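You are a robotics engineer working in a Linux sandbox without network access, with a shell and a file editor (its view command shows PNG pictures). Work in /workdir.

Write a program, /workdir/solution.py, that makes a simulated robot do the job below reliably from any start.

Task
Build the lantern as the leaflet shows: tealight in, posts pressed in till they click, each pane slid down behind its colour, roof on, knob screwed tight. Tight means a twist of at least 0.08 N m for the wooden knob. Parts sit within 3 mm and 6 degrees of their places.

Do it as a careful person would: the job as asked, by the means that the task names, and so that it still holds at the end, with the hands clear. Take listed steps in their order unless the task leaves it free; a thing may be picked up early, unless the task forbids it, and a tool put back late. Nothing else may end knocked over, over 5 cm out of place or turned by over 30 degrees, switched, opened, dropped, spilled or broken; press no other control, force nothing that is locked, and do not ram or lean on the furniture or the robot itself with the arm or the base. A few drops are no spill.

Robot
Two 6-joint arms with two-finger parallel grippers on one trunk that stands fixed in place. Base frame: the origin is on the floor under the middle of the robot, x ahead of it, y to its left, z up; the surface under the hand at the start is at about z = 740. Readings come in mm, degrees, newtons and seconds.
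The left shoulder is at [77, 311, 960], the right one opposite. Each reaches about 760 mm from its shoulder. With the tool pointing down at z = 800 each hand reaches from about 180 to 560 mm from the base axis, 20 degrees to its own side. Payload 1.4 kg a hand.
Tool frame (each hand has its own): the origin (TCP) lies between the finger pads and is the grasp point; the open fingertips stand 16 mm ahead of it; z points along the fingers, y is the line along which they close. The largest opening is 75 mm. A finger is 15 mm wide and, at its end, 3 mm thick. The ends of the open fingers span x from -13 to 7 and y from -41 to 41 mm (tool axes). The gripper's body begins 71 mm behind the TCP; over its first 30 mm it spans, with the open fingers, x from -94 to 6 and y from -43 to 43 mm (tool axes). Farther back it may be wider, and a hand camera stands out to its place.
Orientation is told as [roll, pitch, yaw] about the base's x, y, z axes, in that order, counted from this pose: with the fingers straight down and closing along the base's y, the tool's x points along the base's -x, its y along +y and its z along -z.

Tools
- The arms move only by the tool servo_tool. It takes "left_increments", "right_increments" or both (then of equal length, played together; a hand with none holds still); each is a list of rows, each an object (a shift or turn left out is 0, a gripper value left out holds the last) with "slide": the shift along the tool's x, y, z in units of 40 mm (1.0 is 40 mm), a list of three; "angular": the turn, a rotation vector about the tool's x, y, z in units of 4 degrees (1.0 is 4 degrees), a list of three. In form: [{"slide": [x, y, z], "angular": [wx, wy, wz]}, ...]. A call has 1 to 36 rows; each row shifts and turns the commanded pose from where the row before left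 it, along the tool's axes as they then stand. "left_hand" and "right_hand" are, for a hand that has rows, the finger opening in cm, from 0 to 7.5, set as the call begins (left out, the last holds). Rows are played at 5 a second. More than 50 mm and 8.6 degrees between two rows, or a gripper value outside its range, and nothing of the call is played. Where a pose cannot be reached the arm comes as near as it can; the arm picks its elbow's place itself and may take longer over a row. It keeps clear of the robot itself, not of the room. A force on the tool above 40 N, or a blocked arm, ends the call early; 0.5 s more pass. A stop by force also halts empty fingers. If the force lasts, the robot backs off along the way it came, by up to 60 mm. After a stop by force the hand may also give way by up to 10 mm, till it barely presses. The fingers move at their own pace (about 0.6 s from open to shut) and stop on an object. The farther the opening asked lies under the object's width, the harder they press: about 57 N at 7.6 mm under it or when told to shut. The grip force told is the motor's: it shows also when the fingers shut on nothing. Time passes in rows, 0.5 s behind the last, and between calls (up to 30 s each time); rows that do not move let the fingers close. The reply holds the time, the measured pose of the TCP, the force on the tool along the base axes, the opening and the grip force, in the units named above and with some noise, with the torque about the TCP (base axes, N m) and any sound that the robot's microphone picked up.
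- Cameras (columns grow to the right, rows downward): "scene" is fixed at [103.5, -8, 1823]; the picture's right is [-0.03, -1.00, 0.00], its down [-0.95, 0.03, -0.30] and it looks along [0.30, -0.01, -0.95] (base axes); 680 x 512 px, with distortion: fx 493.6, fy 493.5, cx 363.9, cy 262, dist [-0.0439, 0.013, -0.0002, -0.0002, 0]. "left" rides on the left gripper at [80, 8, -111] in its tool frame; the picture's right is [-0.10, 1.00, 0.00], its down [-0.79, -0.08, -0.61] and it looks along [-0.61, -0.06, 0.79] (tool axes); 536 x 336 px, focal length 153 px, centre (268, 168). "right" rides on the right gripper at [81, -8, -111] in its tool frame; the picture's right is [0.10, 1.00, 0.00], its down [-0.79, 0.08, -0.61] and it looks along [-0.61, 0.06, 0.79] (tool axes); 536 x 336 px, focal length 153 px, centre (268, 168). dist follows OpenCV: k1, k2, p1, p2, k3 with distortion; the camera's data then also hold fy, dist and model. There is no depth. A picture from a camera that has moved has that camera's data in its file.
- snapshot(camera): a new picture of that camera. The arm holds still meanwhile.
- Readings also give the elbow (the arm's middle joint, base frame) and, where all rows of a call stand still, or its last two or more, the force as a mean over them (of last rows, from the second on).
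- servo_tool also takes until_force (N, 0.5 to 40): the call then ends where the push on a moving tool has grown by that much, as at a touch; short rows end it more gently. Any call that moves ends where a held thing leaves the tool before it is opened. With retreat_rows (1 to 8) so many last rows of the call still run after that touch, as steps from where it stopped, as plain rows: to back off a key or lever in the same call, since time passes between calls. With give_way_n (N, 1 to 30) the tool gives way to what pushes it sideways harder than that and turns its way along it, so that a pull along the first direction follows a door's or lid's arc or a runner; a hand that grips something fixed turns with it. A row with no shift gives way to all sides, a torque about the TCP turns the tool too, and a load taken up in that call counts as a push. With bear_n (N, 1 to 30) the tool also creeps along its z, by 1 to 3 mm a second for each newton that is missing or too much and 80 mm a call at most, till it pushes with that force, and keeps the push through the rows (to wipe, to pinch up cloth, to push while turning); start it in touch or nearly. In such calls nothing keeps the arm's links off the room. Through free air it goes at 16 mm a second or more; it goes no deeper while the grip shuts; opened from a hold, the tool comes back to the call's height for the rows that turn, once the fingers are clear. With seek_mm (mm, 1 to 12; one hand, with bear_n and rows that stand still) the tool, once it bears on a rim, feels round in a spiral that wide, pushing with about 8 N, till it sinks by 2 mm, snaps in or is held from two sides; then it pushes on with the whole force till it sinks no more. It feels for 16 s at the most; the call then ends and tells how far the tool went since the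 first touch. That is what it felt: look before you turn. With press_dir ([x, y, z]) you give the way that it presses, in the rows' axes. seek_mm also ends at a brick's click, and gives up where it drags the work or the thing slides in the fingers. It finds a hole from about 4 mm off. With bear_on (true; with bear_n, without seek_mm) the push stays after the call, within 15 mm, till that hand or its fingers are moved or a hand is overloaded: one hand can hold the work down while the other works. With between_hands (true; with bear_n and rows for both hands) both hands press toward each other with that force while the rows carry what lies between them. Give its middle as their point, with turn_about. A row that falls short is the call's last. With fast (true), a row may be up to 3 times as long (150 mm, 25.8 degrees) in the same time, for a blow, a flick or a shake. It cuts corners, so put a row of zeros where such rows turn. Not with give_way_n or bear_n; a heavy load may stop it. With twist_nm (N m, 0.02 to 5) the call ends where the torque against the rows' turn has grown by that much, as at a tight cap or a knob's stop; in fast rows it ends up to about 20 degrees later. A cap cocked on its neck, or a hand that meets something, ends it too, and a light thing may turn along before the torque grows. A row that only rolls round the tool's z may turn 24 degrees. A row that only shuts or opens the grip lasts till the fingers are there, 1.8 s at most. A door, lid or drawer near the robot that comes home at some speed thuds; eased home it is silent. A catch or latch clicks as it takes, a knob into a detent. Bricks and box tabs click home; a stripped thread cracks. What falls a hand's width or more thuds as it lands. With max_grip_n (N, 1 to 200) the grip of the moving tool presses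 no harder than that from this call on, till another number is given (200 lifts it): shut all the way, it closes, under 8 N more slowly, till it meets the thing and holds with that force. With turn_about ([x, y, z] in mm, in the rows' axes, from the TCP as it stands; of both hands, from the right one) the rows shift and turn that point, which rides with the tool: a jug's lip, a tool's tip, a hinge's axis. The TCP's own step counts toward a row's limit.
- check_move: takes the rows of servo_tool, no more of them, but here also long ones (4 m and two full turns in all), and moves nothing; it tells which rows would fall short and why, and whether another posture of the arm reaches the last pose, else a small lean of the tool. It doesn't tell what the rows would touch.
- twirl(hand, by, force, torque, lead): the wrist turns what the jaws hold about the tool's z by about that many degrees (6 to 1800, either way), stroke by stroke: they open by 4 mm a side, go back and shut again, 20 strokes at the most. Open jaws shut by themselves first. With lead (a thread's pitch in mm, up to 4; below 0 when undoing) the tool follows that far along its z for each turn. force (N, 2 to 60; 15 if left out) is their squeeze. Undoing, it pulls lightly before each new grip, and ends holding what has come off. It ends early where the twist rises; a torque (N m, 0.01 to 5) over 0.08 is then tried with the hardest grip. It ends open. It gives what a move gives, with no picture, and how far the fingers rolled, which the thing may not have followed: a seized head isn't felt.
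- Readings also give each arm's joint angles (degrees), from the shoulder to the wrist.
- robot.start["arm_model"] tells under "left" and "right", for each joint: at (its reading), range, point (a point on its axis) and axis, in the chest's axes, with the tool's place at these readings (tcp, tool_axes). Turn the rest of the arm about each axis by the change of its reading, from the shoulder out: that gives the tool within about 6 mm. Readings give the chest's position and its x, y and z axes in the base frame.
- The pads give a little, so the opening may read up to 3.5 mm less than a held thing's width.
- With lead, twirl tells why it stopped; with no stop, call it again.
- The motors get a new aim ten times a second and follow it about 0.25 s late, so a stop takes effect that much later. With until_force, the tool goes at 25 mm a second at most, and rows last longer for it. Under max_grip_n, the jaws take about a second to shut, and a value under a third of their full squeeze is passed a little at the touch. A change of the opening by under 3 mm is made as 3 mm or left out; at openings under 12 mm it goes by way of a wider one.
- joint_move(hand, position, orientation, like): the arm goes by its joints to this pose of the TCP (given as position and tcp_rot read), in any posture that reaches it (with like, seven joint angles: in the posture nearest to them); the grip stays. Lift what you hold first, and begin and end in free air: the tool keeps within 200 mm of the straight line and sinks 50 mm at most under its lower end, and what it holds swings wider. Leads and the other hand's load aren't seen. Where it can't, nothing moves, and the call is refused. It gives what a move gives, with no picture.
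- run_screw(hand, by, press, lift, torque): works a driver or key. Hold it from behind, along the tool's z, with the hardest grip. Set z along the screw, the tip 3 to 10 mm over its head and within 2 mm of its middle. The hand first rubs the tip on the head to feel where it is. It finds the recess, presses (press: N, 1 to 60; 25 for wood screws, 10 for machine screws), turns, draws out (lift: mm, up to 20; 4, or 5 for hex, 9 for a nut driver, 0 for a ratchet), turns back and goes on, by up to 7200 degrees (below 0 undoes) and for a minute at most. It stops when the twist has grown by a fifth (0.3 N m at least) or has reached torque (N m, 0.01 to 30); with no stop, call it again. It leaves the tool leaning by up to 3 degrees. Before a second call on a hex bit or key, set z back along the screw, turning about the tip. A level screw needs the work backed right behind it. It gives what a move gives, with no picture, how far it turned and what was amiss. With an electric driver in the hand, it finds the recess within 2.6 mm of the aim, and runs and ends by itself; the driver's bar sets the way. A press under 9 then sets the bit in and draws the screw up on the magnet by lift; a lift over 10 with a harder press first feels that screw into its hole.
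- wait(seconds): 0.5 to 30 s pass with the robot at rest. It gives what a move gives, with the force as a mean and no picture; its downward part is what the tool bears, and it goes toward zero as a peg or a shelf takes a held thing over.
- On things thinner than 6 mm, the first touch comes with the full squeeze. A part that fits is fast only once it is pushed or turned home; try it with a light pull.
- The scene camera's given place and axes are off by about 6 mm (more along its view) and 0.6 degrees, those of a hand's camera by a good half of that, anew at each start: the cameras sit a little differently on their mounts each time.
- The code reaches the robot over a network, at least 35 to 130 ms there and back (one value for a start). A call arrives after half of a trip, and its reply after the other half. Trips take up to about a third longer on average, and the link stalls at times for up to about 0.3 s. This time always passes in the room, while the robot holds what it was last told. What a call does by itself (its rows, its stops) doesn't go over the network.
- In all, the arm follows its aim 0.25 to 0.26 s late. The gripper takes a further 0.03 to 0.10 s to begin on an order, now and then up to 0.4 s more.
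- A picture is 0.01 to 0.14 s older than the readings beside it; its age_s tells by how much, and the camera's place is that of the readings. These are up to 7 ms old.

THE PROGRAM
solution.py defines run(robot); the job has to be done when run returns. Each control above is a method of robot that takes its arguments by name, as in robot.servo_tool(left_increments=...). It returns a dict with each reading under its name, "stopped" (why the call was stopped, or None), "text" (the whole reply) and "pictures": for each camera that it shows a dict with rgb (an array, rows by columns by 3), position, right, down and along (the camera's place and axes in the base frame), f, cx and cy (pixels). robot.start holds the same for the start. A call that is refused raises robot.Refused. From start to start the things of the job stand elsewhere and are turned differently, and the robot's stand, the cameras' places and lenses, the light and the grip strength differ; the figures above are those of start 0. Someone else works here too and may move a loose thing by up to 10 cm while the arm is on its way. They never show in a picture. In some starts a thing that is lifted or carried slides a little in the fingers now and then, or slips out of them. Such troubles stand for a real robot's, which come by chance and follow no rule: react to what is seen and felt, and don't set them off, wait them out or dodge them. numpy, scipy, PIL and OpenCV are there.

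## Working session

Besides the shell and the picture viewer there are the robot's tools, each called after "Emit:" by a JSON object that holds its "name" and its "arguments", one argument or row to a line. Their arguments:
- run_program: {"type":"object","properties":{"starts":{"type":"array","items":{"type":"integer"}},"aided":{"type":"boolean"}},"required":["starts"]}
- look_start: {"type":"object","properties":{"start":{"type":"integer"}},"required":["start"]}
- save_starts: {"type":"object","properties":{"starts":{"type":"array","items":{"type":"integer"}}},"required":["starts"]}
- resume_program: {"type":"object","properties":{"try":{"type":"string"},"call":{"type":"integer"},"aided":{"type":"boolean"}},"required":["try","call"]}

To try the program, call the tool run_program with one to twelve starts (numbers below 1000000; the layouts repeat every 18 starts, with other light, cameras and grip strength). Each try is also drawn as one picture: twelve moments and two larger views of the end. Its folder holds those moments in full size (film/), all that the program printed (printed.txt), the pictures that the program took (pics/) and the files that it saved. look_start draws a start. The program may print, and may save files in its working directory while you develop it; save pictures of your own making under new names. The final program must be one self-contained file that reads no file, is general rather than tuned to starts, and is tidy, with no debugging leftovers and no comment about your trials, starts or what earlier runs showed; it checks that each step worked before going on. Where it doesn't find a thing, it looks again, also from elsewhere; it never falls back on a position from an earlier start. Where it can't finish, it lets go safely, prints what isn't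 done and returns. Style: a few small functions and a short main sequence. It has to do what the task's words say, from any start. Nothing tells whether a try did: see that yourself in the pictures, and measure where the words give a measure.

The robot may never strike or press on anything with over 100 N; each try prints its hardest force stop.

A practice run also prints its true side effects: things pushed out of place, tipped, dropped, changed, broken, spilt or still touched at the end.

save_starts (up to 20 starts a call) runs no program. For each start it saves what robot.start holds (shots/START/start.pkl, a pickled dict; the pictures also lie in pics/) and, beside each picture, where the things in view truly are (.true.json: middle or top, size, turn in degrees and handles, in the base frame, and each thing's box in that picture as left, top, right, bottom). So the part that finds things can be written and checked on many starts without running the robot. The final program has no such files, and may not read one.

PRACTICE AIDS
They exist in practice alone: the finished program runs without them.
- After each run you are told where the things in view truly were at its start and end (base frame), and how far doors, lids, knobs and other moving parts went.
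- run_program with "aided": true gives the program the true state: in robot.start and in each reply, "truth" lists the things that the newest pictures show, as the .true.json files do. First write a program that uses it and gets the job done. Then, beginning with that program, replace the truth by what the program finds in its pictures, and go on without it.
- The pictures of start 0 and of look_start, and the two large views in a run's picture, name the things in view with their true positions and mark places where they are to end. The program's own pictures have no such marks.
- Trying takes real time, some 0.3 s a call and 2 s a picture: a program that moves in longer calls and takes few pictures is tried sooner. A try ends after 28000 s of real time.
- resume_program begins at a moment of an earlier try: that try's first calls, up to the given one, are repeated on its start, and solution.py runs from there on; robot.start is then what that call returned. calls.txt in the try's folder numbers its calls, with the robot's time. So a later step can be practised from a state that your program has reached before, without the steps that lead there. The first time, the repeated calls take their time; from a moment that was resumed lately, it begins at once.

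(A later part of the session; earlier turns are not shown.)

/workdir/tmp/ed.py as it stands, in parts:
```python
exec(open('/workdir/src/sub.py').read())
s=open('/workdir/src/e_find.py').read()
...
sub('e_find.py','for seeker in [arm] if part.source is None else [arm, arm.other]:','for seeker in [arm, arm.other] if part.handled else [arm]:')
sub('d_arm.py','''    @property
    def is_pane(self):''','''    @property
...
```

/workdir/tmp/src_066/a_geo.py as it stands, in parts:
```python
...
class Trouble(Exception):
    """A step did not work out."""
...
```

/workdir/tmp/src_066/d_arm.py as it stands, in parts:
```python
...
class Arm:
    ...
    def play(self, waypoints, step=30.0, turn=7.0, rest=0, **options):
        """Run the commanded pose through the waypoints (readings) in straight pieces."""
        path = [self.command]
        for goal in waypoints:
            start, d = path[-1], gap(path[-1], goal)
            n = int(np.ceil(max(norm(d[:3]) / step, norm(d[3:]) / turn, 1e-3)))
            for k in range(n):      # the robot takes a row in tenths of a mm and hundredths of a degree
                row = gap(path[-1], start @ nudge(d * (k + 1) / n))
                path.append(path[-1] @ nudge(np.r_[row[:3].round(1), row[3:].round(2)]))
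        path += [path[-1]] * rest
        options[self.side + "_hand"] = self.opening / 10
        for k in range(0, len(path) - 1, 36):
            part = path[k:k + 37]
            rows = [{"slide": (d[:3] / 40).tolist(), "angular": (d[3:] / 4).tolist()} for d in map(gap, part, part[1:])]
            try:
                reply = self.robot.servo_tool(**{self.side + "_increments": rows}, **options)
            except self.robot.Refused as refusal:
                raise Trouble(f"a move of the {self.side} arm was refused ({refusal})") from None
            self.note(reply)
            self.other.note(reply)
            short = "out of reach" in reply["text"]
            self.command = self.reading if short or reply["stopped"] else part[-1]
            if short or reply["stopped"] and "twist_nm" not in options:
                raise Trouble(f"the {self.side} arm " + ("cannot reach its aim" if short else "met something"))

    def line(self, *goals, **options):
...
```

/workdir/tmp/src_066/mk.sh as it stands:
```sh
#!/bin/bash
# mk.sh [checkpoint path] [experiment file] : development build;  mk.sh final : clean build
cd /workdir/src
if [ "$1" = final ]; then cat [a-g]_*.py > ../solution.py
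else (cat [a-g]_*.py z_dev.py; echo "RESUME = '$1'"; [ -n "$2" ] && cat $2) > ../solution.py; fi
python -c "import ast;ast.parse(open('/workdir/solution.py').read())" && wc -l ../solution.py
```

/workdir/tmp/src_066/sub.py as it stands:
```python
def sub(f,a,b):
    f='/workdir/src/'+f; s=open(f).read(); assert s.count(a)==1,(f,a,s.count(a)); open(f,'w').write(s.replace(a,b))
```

View /workdir/tmp/b.png

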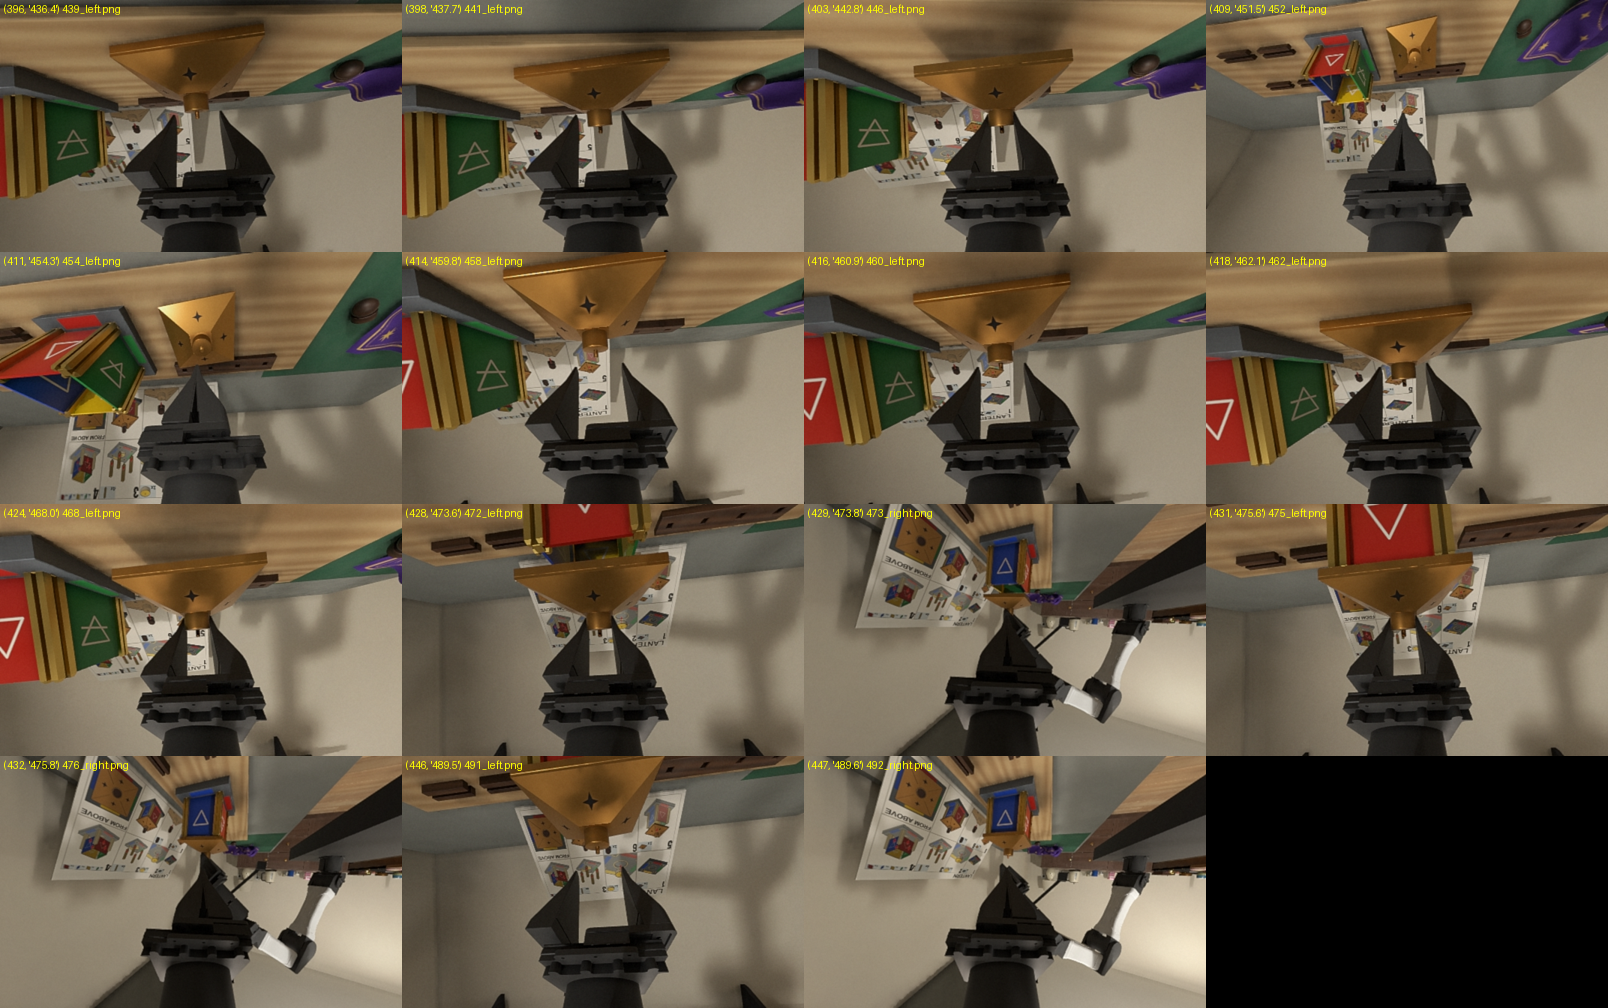

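View /workdir/tmp/a.png

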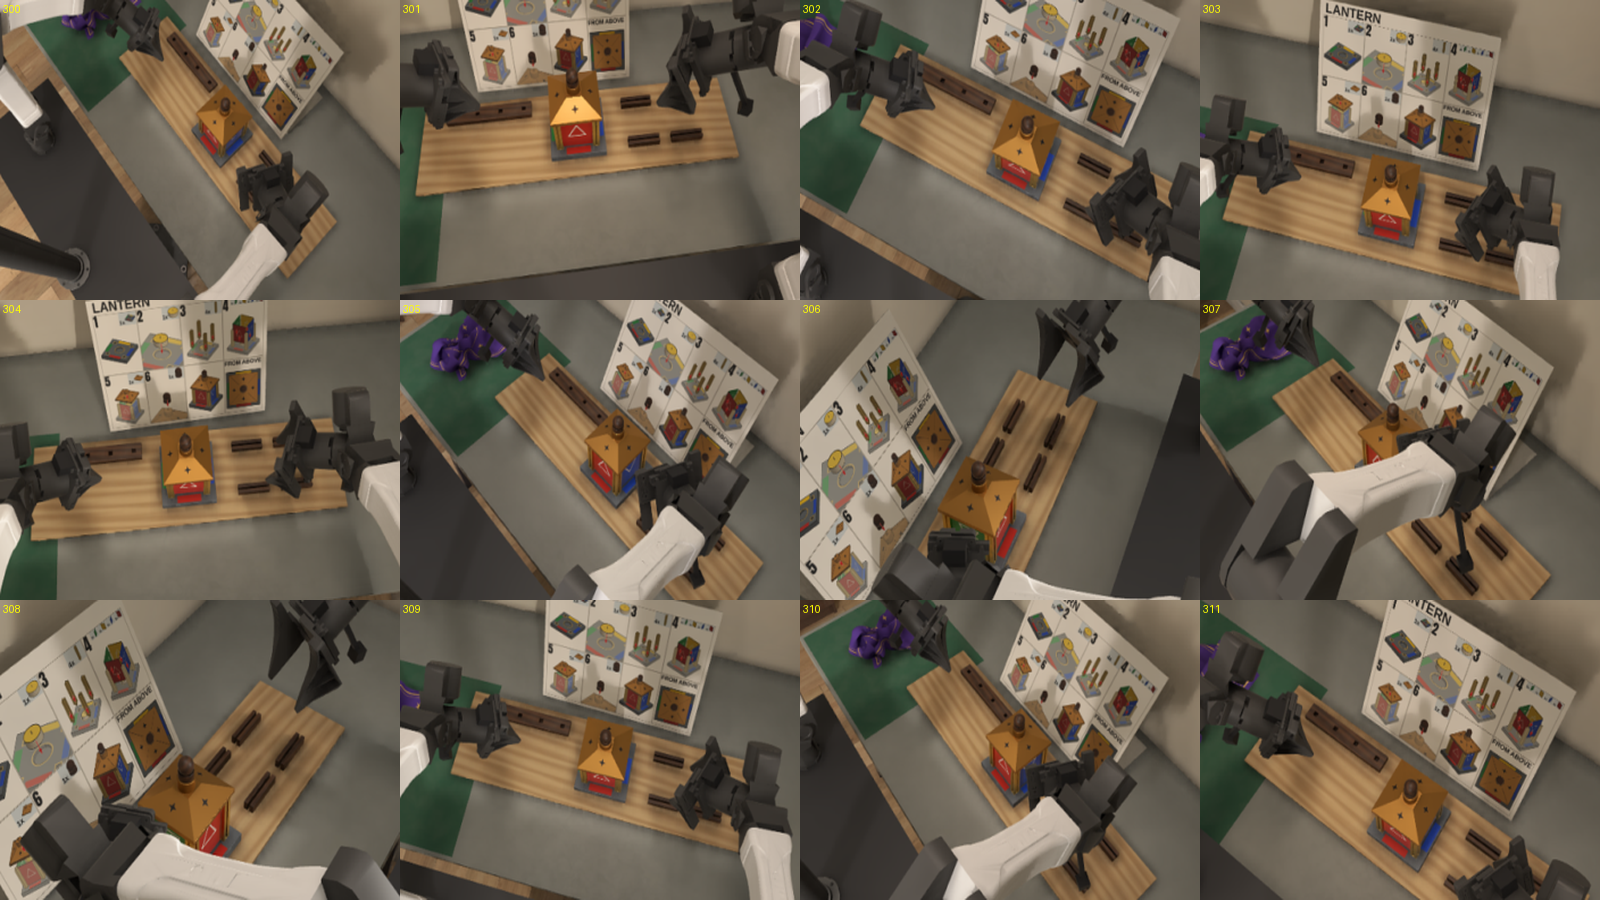

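```bash
cd /workdir/src; python - <<'E'
exec(open('/workdir/src/sub.py').read())
sub('d_arm.py', '''            if short or reply["stopped"] and "twist_nm" not in options:
                raise Trouble(f"the {self.side} arm " + ("cannot reach its aim" if short else "met something"))
''', '''            if short:
                raise Trouble(f"the {self.side} arm cannot reach its aim")
            if reply["stopped"] and "twist_nm" not in options:
                raise Trouble(f"the {self.side} arm was stopped ({reply['stopped']})")
''')
E
./mk.sh final; diff ../solution.py ../tmp/solution_066.py; cat a_geo.py b_vis.py c_kit.py
```

```text
1485 ../solution.py
616,619c616,617
<             if short:
<                 raise Trouble(f"the {self.side} arm cannot reach its aim")
<             if reply["stopped"] and "twist_nm" not in options:
<                 raise Trouble(f"the {self.side} arm was stopped ({reply['stopped']})")
---
>             if short or reply["stopped"] and "twist_nm" not in options:
>                 raise Trouble(f"the {self.side} arm " + ("cannot reach its aim" if short else "met something"))
"""Builds the lantern: tealight in, posts clicked home, panes behind their colours, roof on, knob screwed tight.

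The hands' readings are off by millimetres and degrees, so every picture of a hand's camera is matched against a
model of the kit. That tells where the hand truly is, where the parts lie and how they sit in the fingers.
"""
from contextlib import suppress
from dataclasses import dataclass
from functools import lru_cache
from itertools import islice
from operator import itemgetter

import cv2
import numpy as np
from scipy.linalg import block_diag
from scipy.optimize import linear_sum_assignment
from scipy.spatial import ConvexHull
from scipy.spatial.transform import Rotation


class Trouble(Exception):
    """A step did not work out."""


# ------------------------------------------------------------------ geometry (mm, degrees, 4 x 4 poses)

DOWN = np.diag([-1.0, 1.0, -1.0])
first = itemgetter(0)


def rot(vector):
    return Rotation.from_rotvec(vector, degrees=True).as_matrix()


def pose(R=np.eye(3), p=(0, 0, 0)):
    T = np.eye(4)
    T[:3, :3], T[:3, 3] = R, p
    return T


def shift(x=0, y=0, z=0):
    return pose(p=(x, y, z))


def spin(degrees):
    return pose(rot([0, 0, degrees]))


def pitch(degrees):
    return pose(rot([0, degrees, 0]))


def nudge(x):
    """The pose for a shift and a rotation vector, or one pose for each row of them."""
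    T = np.tile(np.eye(4), x.shape[:-1] + (1, 1))
    T[..., :3, :3], T[..., :3, 3] = rot(x[..., 3:]), x[..., :3]
    return T


def inv(T):
    return pose(T[:3, :3].T, -T[:3, :3].T @ T[:3, 3])


def gap(A, B):
    """Shift and turn from pose A to pose B, along A's axes."""
    D = inv(A) @ B
    return np.r_[D[:3, 3], Rotation.from_matrix(D[:3, :3]).as_rotvec(degrees=True)]


def apply(T, points):
    return np.asarray(points, float) @ T[:3, :3].T + T[:3, 3]


def norm(v):
    return np.linalg.norm(v, axis=-1)


def unit(v):
    return v / (norm(v)[..., None] + 1e-9)


def grid(*axes):
    return np.stack(np.meshgrid(*axes, indexing="ij"), -1).reshape(-1, len(axes)).astype(float)


def variances(*deviations):
    return np.diag(np.square(deviations, dtype=float))


def tool(yaw, lean, p=(0, 0, 0)):
    """Fingers down, leaned forward about the closing line, then turned about the vertical."""
    return pose(rot([0, 0, yaw]) @ rot([0, -lean, 0]) @ DOWN, p)


def box(centre, size):
    return grid(*[(-.5, .5)] * 3) * size + centre


def lathe(*rings, n=24):
    """Points of a round body, given as (radius, height) pairs."""
    a = np.arange(n) * 2 * np.pi / n
    return np.vstack([np.c_[r * np.cos(a), r * np.sin(a), np.full(n, z)] for r, z in rings])


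# ------------------------------------------------------------------ shapes and pictures

# Each material's red, green and blue, and how far its hue and its brightness may stray.
COLOURS = {name: np.array(values) for name, values in dict(
    red=(145, 35, 27, .15, .8), green=(43, 105, 52, .10, .8), blue=(38, 58, 125, .12, .8),
    yellow=(175, 137, 20, .09, .7), slate=(92, 92, 90, .05, .7), inlay=(205, 165, 100, .05, .5),
    wood=(150, 116, 75, .05, .6), shaded_wood=(110, 85, 55, .06, 1.1),
    walnut=(48, 33, 22, .09, .75), shaded_walnut=(36, 24, 15, .10, 1.0),
    brass=(120, 85, 26, .075, .9), copper=(125, 76, 27, .085, .9), wax=(185, 152, 58, .055, .8),
    finger=(38, 36, 33, .07, .75)).items()}


def edge_samples(hull, step):
    """Along a convex hull's edges: place, step to the next sample and the normals of the two faces."""
    for face, others in enumerate(hull.neighbors):
        for corner, other in enumerate(others):
            n1, n2 = hull.equations[[face, other], :3]
            if face < other and n1 @ n2 < 0.9999:
                a, b = hull.points[np.delete(hull.simplices[face], corner)]
                n = min(int(np.ceil(norm(b - a) / step - 0.07)), 50)
                yield from (np.concatenate([a + (b - a) * (k + .5) / n, (b - a) / n, n1, n2]) for k in range(n))


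class Shape:
    """Convex pieces (points, colour, kind) with samples along their edges.

    A "body" shows its outline and hides what is behind it; a "patch" is flat paint,
    a "line" a thin painted line, and a "block" only hides and stands in the way.
    """

    def __init__(self, *pieces, step=3.0, glare=0.0, plain=False, swell=0.3):
        self.solids, drawn, rim = [], [], []
        self.swell = swell      # by about this many pixels, blur and shine may set its outline off all round
        self.plain = plain      # all of one colour: no edge shows against the shape itself
        self.glare = glare      # a shiny face that is seen more flatly than this only mirrors the room
        for points, colour, kind in pieces:
            solid = kind in ("body", "block")
            hull = ConvexHull(points if solid else np.vstack([points, points + [0, 0, 0.01]]))
            samples = list(edge_samples(hull, step))
            if solid:
                self.solids.append(np.unique(hull.equations.round(4), axis=0))
                rim += [*points, *[s[:3] for s in samples[::2]]]
            if kind != "block":
                drawn += [np.r_[s, points.mean(0), COLOURS[colour], kind == "line"] for s in samples]
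        drawn, self.rim = np.reshape(drawn, (-1, 21)), np.array(rim)
        self.point, self.along, self.n1, self.n2, self.inside = np.split(drawn[:, :15], 5, axis=1)
        self.colour, self.line = drawn[:, 15:20], drawn[:, 20] > 0
        self.middle, self.size = (self.rim.max(0) + self.rim.min(0)) / 2, np.ptp(self.rim, axis=0)

    def hides(self, eye, points):
        """Which points lie behind this shape, seen from the eye (all in the shape's frame)."""
        hidden, end = np.zeros(len(points), bool), 1 - 3 / norm(points - eye)
        for planes in self.solids:
            rate = (points - eye) @ planes[:, :3].T + 1e-9
            t = -(planes[:, :3] @ eye + planes[:, 3] + 0.05) / rate
            hidden |= np.where(rate < 0, t, 0).max(1).clip(0) < np.minimum(np.where(rate > 0, t, 1).min(1), end)
        return hidden

    def distance(self, points, far=60.0):
        """About how near the nearest of the points comes; below 0 it is inside."""
        points = points[(np.abs(points - self.middle) < self.size / 2 + far).all(1)]
        if not len(points):
            return far
        return min((points @ planes[:, :3].T + planes[:, 3]).max(1).min() for planes in self.solids)


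def clearance(a, A, b, B):
    """The gap between shape a at pose A and shape b at pose B."""
    return min(b.distance(apply(inv(B) @ A, a.rim)), a.distance(apply(inv(A) @ B, b.rim)))


def likeness(rgb, colour):
    """1 where a pixel has this material's hue, in light or shade; towards 0 elsewhere."""
    total, wanted = rgb.sum(-1) + 15, colour[..., :3].sum(-1) + 15
    hue = norm((rgb + 5) / total[..., None] - (colour[..., :3] + 5) / wanted[..., None])
    return 1 / (1 + (hue / colour[..., 3]) ** 4 + (np.log(total / wanted) / colour[..., 4]) ** 4)


class View:
    """One picture of a hand's camera: "read" is the camera's pose as told, T its true pose in the kit's frame."""

    def __init__(self, picture, gain=1.0):
        self.rgb = (picture["rgb"] * gain).astype(np.float32)
        self.light = ((self.rgb / 255 + 0.055) / 1.055) ** 2.4
        self.f, self.centre = picture["f"], np.array([picture["cx"], picture["cy"]]) - 0.5
        axes = np.array([picture["right"], picture["down"], picture["along"]]).T
        self.read = pose(Rotation.from_matrix(axes).as_matrix(), picture["position"])
        self.T, self.blockers, self.maps = self.read, [], {}

    def pixels(self, points):
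        return points[..., :2] / np.maximum(points[..., 2:], 1.0) * self.f + self.centre

    def sample(self, image, uv):
        flat = uv.reshape(-1, uv.shape[-2], 2).astype(np.float32)
        out = cv2.remap(image, flat[..., 0], flat[..., 1], cv2.INTER_LINEAR, borderMode=cv2.BORDER_REPLICATE)
        return out.reshape(uv.shape[:-1] + image.shape[2:])

    def like(self, colour):
        """The picture's likeness to a material, a little blurred."""
        if tuple(colour) not in self.maps:
            self.maps[tuple(colour)] = cv2.GaussianBlur(likeness(self.rgb, colour).astype(np.float32), (0, 0), 1)
        return self.maps[tuple(colour)]

    def shows(self, points, but=None):
        """Which points (camera frame) are in the picture and not behind a known thing."""
        uv = self.pixels(points)
        seen = (points[:, 2] > 20) & (uv > 3).all(1) & (uv < np.array(self.rgb.shape[1::-1]) - 4).all(1)
        for owner, shape, T in self.blockers:
            if owner is not but and seen.any():
                back = inv(T)
                seen[seen] = ~shape.hides(back[:3, 3], apply(back, points[seen]))
        return seen

    def mask(self, points):
        """Look for no edges in front of these points (kit frame)."""
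        points = apply(inv(self.T), points)
        self.blockers.append((self, Shape((np.vstack([0.2 * points, 0.3 * points]), None, "block")), np.eye(4)))

    def outline(self, shape, T, owner):
        """The shape's visible outline samples at pose T (camera frame): index, inward normal, weight."""
        eye = inv(T)[:3, 3]
        ray = unit(shape.point - eye)
        index = np.flatnonzero(((ray * shape.n1).sum(1) + shape.glare) * ((ray * shape.n2).sum(1) + shape.glare) < 0)
        index = index[self.shows(apply(T, shape.point[index]), owner) & ~shape.hides(eye, shape.point[index])]
        if shape.plain:
            across = unit(np.cross(ray[index], shape.along[index]))
            across *= np.sign((across * (shape.point - shape.inside)[index]).sum(1))[:, None]
            index = index[~shape.hides(eye, eye + 3 * (shape.point[index] + across - eye))]
        point, along = apply(T, shape.point[index]), shape.along[index] @ T[:3, :3].T
        step = self.pixels(point + along / 2) - self.pixels(point - along / 2)
        normal = unit(step[:, ::-1] * [1, -1])
        inward = self.pixels(point + unit(apply(T, shape.inside[index]) - point)) - self.pixels(point)
        return index, normal * np.sign((normal * inward).sum(1))[:, None], np.minimum(norm(step) / 3, 1)

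    def edges(self, uv, normal, colour, line, reach):
        """How far along each normal the piece's edge lies, and how clearly it shows (0 to 1)."""
        s = np.arange(-reach - 2.5, reach + 2.51, 0.5)
        at = uv[:, None] + s[:, None] * normal[:, None]
        light, like = self.sample(self.light, at), likeness(self.sample(self.rgb, at), colour[:, None])
        level = light[:, 4:-4]
        step = norm(light[:, 6:-2] - light[:, 2:-6])
        ridge = (level - (light[:, 7:-1] + light[:, 1:-7]) / 2).sum(2)
        size = np.where(line[:, None], ridge, step)
        fits = np.where(line[:, None], 1, like[:, 8:] * (1 - 0.8 * like[:, :-8]))
        score = (fits * np.clip(size / (norm(level) + 0.01), 0, 0.5) * np.exp(-.5 * (s[4:-4] / reach) ** 2))[:, 1:-1]
        score *= (size[:, 1:-1] >= size[:, :-2]) & (size[:, 1:-1] >= size[:, 2:])
        k, i = score.argmax(1) + 1, np.arange(len(uv))
        a, b, c = size[i, k - 1], size[i, k], size[i, k + 1]
        offset = s[k + 4] + 0.25 * np.clip((a - c) / np.minimum(a - 2 * b + c, -1e-9), -1, 1)
        return offset, np.clip((score.max(1) - 0.03) / 0.15, 0, 1)


def fit(terms, prior, x, reaches=(4, 3, 2, 1.5, 1.5), doubt=0.0):
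    """Move parameters x until the outlines lie on the pictures' edges.

    terms(x) lists (view, shape, pose in the camera, owner); prior is the covariance of x.
    One more parameter lets all outlines swell or shrink a little.
    Returns x, its covariance and the share of the outline that was found, less a little for an unlikely x.
    """
    known, x = np.linalg.inv(block_diag(prior, terms(x)[0][1].swell ** 2)), np.r_[x, 0]
    for reach in reaches:
        moved = [terms(x[:-1] + 0.01 * e) for e in np.eye(len(prior))]
        rows = [np.zeros((0, len(x) + 3))]
        for n, (view, shape, T, owner) in enumerate(terms(x[:-1])):
            index, normal, weight = view.outline(shape, T, owner)
            if len(index):
                point = shape.point[index]
                uv = view.pixels(apply(T, point))
                offset, clear = view.edges(uv, normal, shape.colour[index], shape.line[index], reach)
                slope = [((view.pixels(apply(m[n][2], point)) - uv) * normal).sum(1) / 0.01 for m in moved]
                filled = ~shape.line[index]
                rows.append(np.c_[offset - x[-1] * filled, clear, weight, np.array(slope).T, filled])
        rows = np.vstack(rows)
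        (offset, clear, weight), J, dx = rows[:, :3].T, rows[:, 3:], np.zeros(len(x))
        for scale in (2, 1.5, 1, 1, 1, 1):
            w = clear * weight / (1 + ((offset - J @ dx) / (scale * reach / 4.5)) ** 2) / 0.5 ** 2
            information = J.T @ (J * w[:, None]) + known
            dx = np.linalg.solve(information, J.T @ (w * offset) - known @ x)
        x = x + dx
    found = weight * np.minimum(1.3 * clear, 1) * (np.abs(offset - J @ dx) < 0.8)
    share = found.sum() / (weight.sum() + 3) - max(x @ known @ x - 6, 0) * doubt
    return x[:-1], np.linalg.inv(information)[:-1, :-1], share


def search(view, shape, T, candidates, owner):
    """How well each candidate pose (camera frame, turned much like T) has the shape's colours inside its outline."""
    index, normal, weight = view.outline(shape, T, owner)
    keep = np.flatnonzero(~shape.line[index])
    keep = keep[::1 + len(keep) // 150]
    index, normal, weight = index[keep], normal[keep], weight[keep]
    uv = view.pixels(shape.point[index] @ candidates[:, :3, :3].transpose(0, 2, 1) + candidates[:, None, :3, 3])
    score = np.zeros(len(candidates))
    for colour in np.unique(shape.colour[index], axis=0):
        own = (shape.colour[index] == colour).all(1)
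        inside, outside = (view.sample(view.like(colour), uv[:, own] + side * normal[own]) for side in (2, -2))
        score += (inside - outside).clip(0) @ weight[own]
    return score / (weight.sum() + 3)


# ------------------------------------------------------------------ the kit and the hand
# The kit's frame stays with the board. Its origin is the middle of the lantern base's top as first seen;
# z is up and x points away from the robot.

TABLE_HEIGHT = 740.0                # about, in the robot's frame
BOARD_TOP, TABLE_TOP = -20.0, -29.0
SOCKET = 44.15                      # the posts stand at +-SOCKET in x and y
BAR = 57.3                          # the middle of a colour bar
PANE_COLOURS = ("red", "green", "blue", "yellow")
SOCKETS = [shift(i * SOCKET, j * SOCKET, -1) for i in (1, -1) for j in (-1, 1)]
POST_RACK = [(68.0, 135.0 + 60 * k) for k in range(4)]
PANE_RACK = [(55.2, -160.0), (55.2, -270.0), (-45.0, -165.0), (-45.0, -275.0)]

BOARD = Shape((box([0, 0.5, -24.5], [209.7, 800, 9]), "shaded_wood", "body"),
              (box([0, 0.5, BOARD_TOP], [209.7, 800, 0]), "wood", "patch"),
              (box([68.2, 226, -13.9], [35.7, 221, 12.2]), "walnut", "body"),
              *[(box([x, y, -12.2], [19.6, 79.5, 15.6]), "walnut", "body") for x, y in PANE_RACK])
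# What the hands keep off: the table, the leaflet behind the board and the room beyond the board's left end.
SURROUNDINGS = Shape(
    (box([0, 0, TABLE_TOP - 30], [1400, 1800, 60]), None, "block"),
    (np.vstack([box([255, 40, TABLE_TOP], [250, 420, 0]), box([340, 40, 240], [80, 420, 0])]), None, "block"),
    (box([-50, 650, 0], [360, 290, 80]), None, "block"))
# The robot's own trunk and the platform that its arms stand on, in the robot's frame.
TRUNK = Shape((box([0, 0, 1000], [220, 800, 800]), None, "block"), (box([10, 0, 850], [300, 850, 60]), None, "block"))
MOTOR = Shape((lathe((34, -35), (34, 35), n=12), None, "block"), step=12)      # one of the wrist's two


def base_shape(sides):
    """The slate base; sides names its colour bars counter-clockwise from +x."""
    pieces = [(box([0, 0, -10], [136, 136, 20]), "slate", "body"), (lathe((22.8, 0.2), n=48), "inlay", "line")]
    for k, colour in enumerate(sides):
        pieces += [(apply(spin(90 * k), box([BAR, 0, 0.2], [16, 60, 0])), colour, "patch"),
                   (apply(spin(90 * k), box([SOCKET, SOCKET, 0.2], [14, 14, 0])), "inlay", "line")]
    return Shape(*pieces)


def ground(points):
    """The height of the base, the board or the table under these points."""
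    off = np.abs(points[..., :2])
    return np.select([(off < 68).all(-1), (off < BOARD.size[:2] / 2).all(-1)], [0, BOARD_TOP], TABLE_TOP)


@dataclass
class Kind:
    """How one kind of part looks and is handled; poses are in the part's frame, with z along its axis."""
    shape: Shape
    colour: str
    symmetry: float     # it looks the same after this turn about its axis
    rests: list         # the attitudes in which it may be found
    grips: list         # the tool's poses for holding it, the better ones first
    width: float        # the fingers' opening as they hold it
    opening: float      # and as they come and go
    squeeze: float      # N
    entry: float        # this high above its place it first meets it
    lift: float = 36.0  # the fingers come and go straight up, by this much
    tilt: float = 2.0   # how far it may lean at rest
    spare: tuple = ()   # more grips, which only serve to move it about while it lies


def turned(step, end, attitude=np.eye(4)):
    return [spin(a) @ attitude for a in np.arange(0, end, step)]


def across(heights, back):
    """Grips across a lying part at these points of its axis, with the TCP so far short of it."""
    return [tool(0, lean, (0, 0, z)) @ shift(z=-back) @ spin(roll)
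            for z in heights for lean in (90, 65, 115, 45, 135) for roll in (0, 180)]


TEALIGHT = Kind(
    Shape((lathe((19.5, 0), (19.5, 14.5)), "wax", "block"), (lathe((18.9, 14.6), n=32), "wax", "patch"), swell=1),
    "wax", 20, [np.eye(4)], [tool(0, 25, (-5, 0, 23)), tool(0, 12, (-2, 0, 23)), tool(0, 35, (-7, 0, 22.4))],
    width=38, opening=62, squeeze=15, entry=5, tilt=12)
POST = Kind(
    Shape((box([0, 0, 50], [16, 16, 100]), "brass", "body"),
          (box([0, 0, -4], [10, 10, 8]), "brass", "body"), plain=True),
    "brass", 90, turned(15, 360, pitch(90)),
    [tool(0, lean, (-2, 0, 68)) for lean in (50, 40, 60)]
    + [tool(0, lean, (-10, 0, z)) @ spin(roll) for roll in (0, 180) for lean, z in ((65, 72), (78, 78), (90, 86))],
    width=15.3, opening=30, squeeze=200, entry=9, lift=56, spare=across((50, 75, 25), 11))
PANES = {colour: Kind(
    Shape((box([0, 0, 49], [3, 78, 98]), colour, "body"), glare=0.12),
    colour, 180, turned(15, 360, pitch(90)),
    [tool(90, lean, (0, y, z))
     for lean, y, z in ((35, 0, 72), (43, 6, 72), (57, 15, 80), (27, -3, 72), (63, 15.5, 86), (18, -8, 72))],
    width=2.1, opening=30, squeeze=200, entry=100, lift=50) for colour in PANE_COLOURS}
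ROOF = Kind(
    Shape((np.vstack([box([0, 0, 3.5], [114, 114, 7]), box([0, 0, 29], [34, 34, 0])]), "copper", "body"),
          (lathe((15, 29), (15, 47)), "copper", "body"),
          (lathe((2.5, 47), (2.5, 57), n=8), "copper", "block"), glare=0.28),
    "copper", 90, turned(10, 90),
    [spin(yaw) @ tool(0, 50, (-4, 0, 44)) for yaw in (0, 20, -20, 45)],
    width=28.6, opening=55, squeeze=200, entry=6)
KNOB = Kind(
    Shape((lathe((13, 0), (13, 14)), "shaded_walnut", "body"),
          (lathe(*[(13 * np.cos(a), 21 + 13 * np.sin(a)) for a in np.radians(range(-30, 90, 15))]),
           "shaded_walnut", "body"), plain=True),
    "walnut", 15, [np.eye(4)] + turned(15, 360, pitch(90)),
    [tool(0, 40, (-3, 0, 19.5)), tool(0, 60, (-6, 0, 14)), tool(0, 75, (-6, 0, 12)), tool(0, 88, (-6, 0, 11)),
     tool(0, 90, (-6, 0, 19)) @ spin(180), tool(0, 88, (-12, 0, 13)), tool(0, 90, (-12, 0, 17)) @ spin(180)],
    width=25, opening=39, squeeze=30, entry=3, spare=across([21], 7))

# A finger's cross-sections: z, front x, back x, inner y and outer y (beyond half the opening).
FINGER = np.array([[15.5, 5.1, -5.3, 0.1, 3.1], [5, 5.5, -14.8, 0.1, 4.4], [-6, 5.9, -23.7, 0.3, 5.7],
                   [-23, 7.1, -38.1, 1.2, 10.2], [-40, 7, -52.1, 2, 17.9], [-60, 8, -72, 2.5, 24.5],
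                   [-71, 8, -92, 2.5, 25]])


def finger_pieces(opening, kind, grow=0.0, sections=FINGER):
    cuts = np.array([[[front + grow, inner - grow, z], [front + grow, outer + grow, z],
                      [back - grow, inner - grow, z], [back - grow, inner + grow + .5, z]]
                     for z, front, back, inner, outer in sections]) + [0, opening / 2, grow]
    return [(np.vstack(pair) * [1, side, 1], "finger", kind) for side in (1, -1) for pair in zip(cuts, cuts[1:])]


@lru_cache(None)
def hand_shape(opening, camera_side=0):
    """The hand as it hides things from its own camera or, with that camera and its stalk, as it takes up room."""
    body = [box([-44, 0, -86], [104, 100, 42]), box([-45, 0, -180], [76, 76, 160])]
    if camera_side:
        camera = np.array([86.7, 8.7 * camera_side, -119.7])
        body += [apply(pitch(-37.7), box(0, 28)) + camera, np.vstack([box(camera, 14), box([-20, 0, -130], 14)])]
    fingers = finger_pieces(opening, "block", 0 if camera_side else 1.5)
    return Shape(*fingers, *[(points, None, "block") for points in body], step=5)
```

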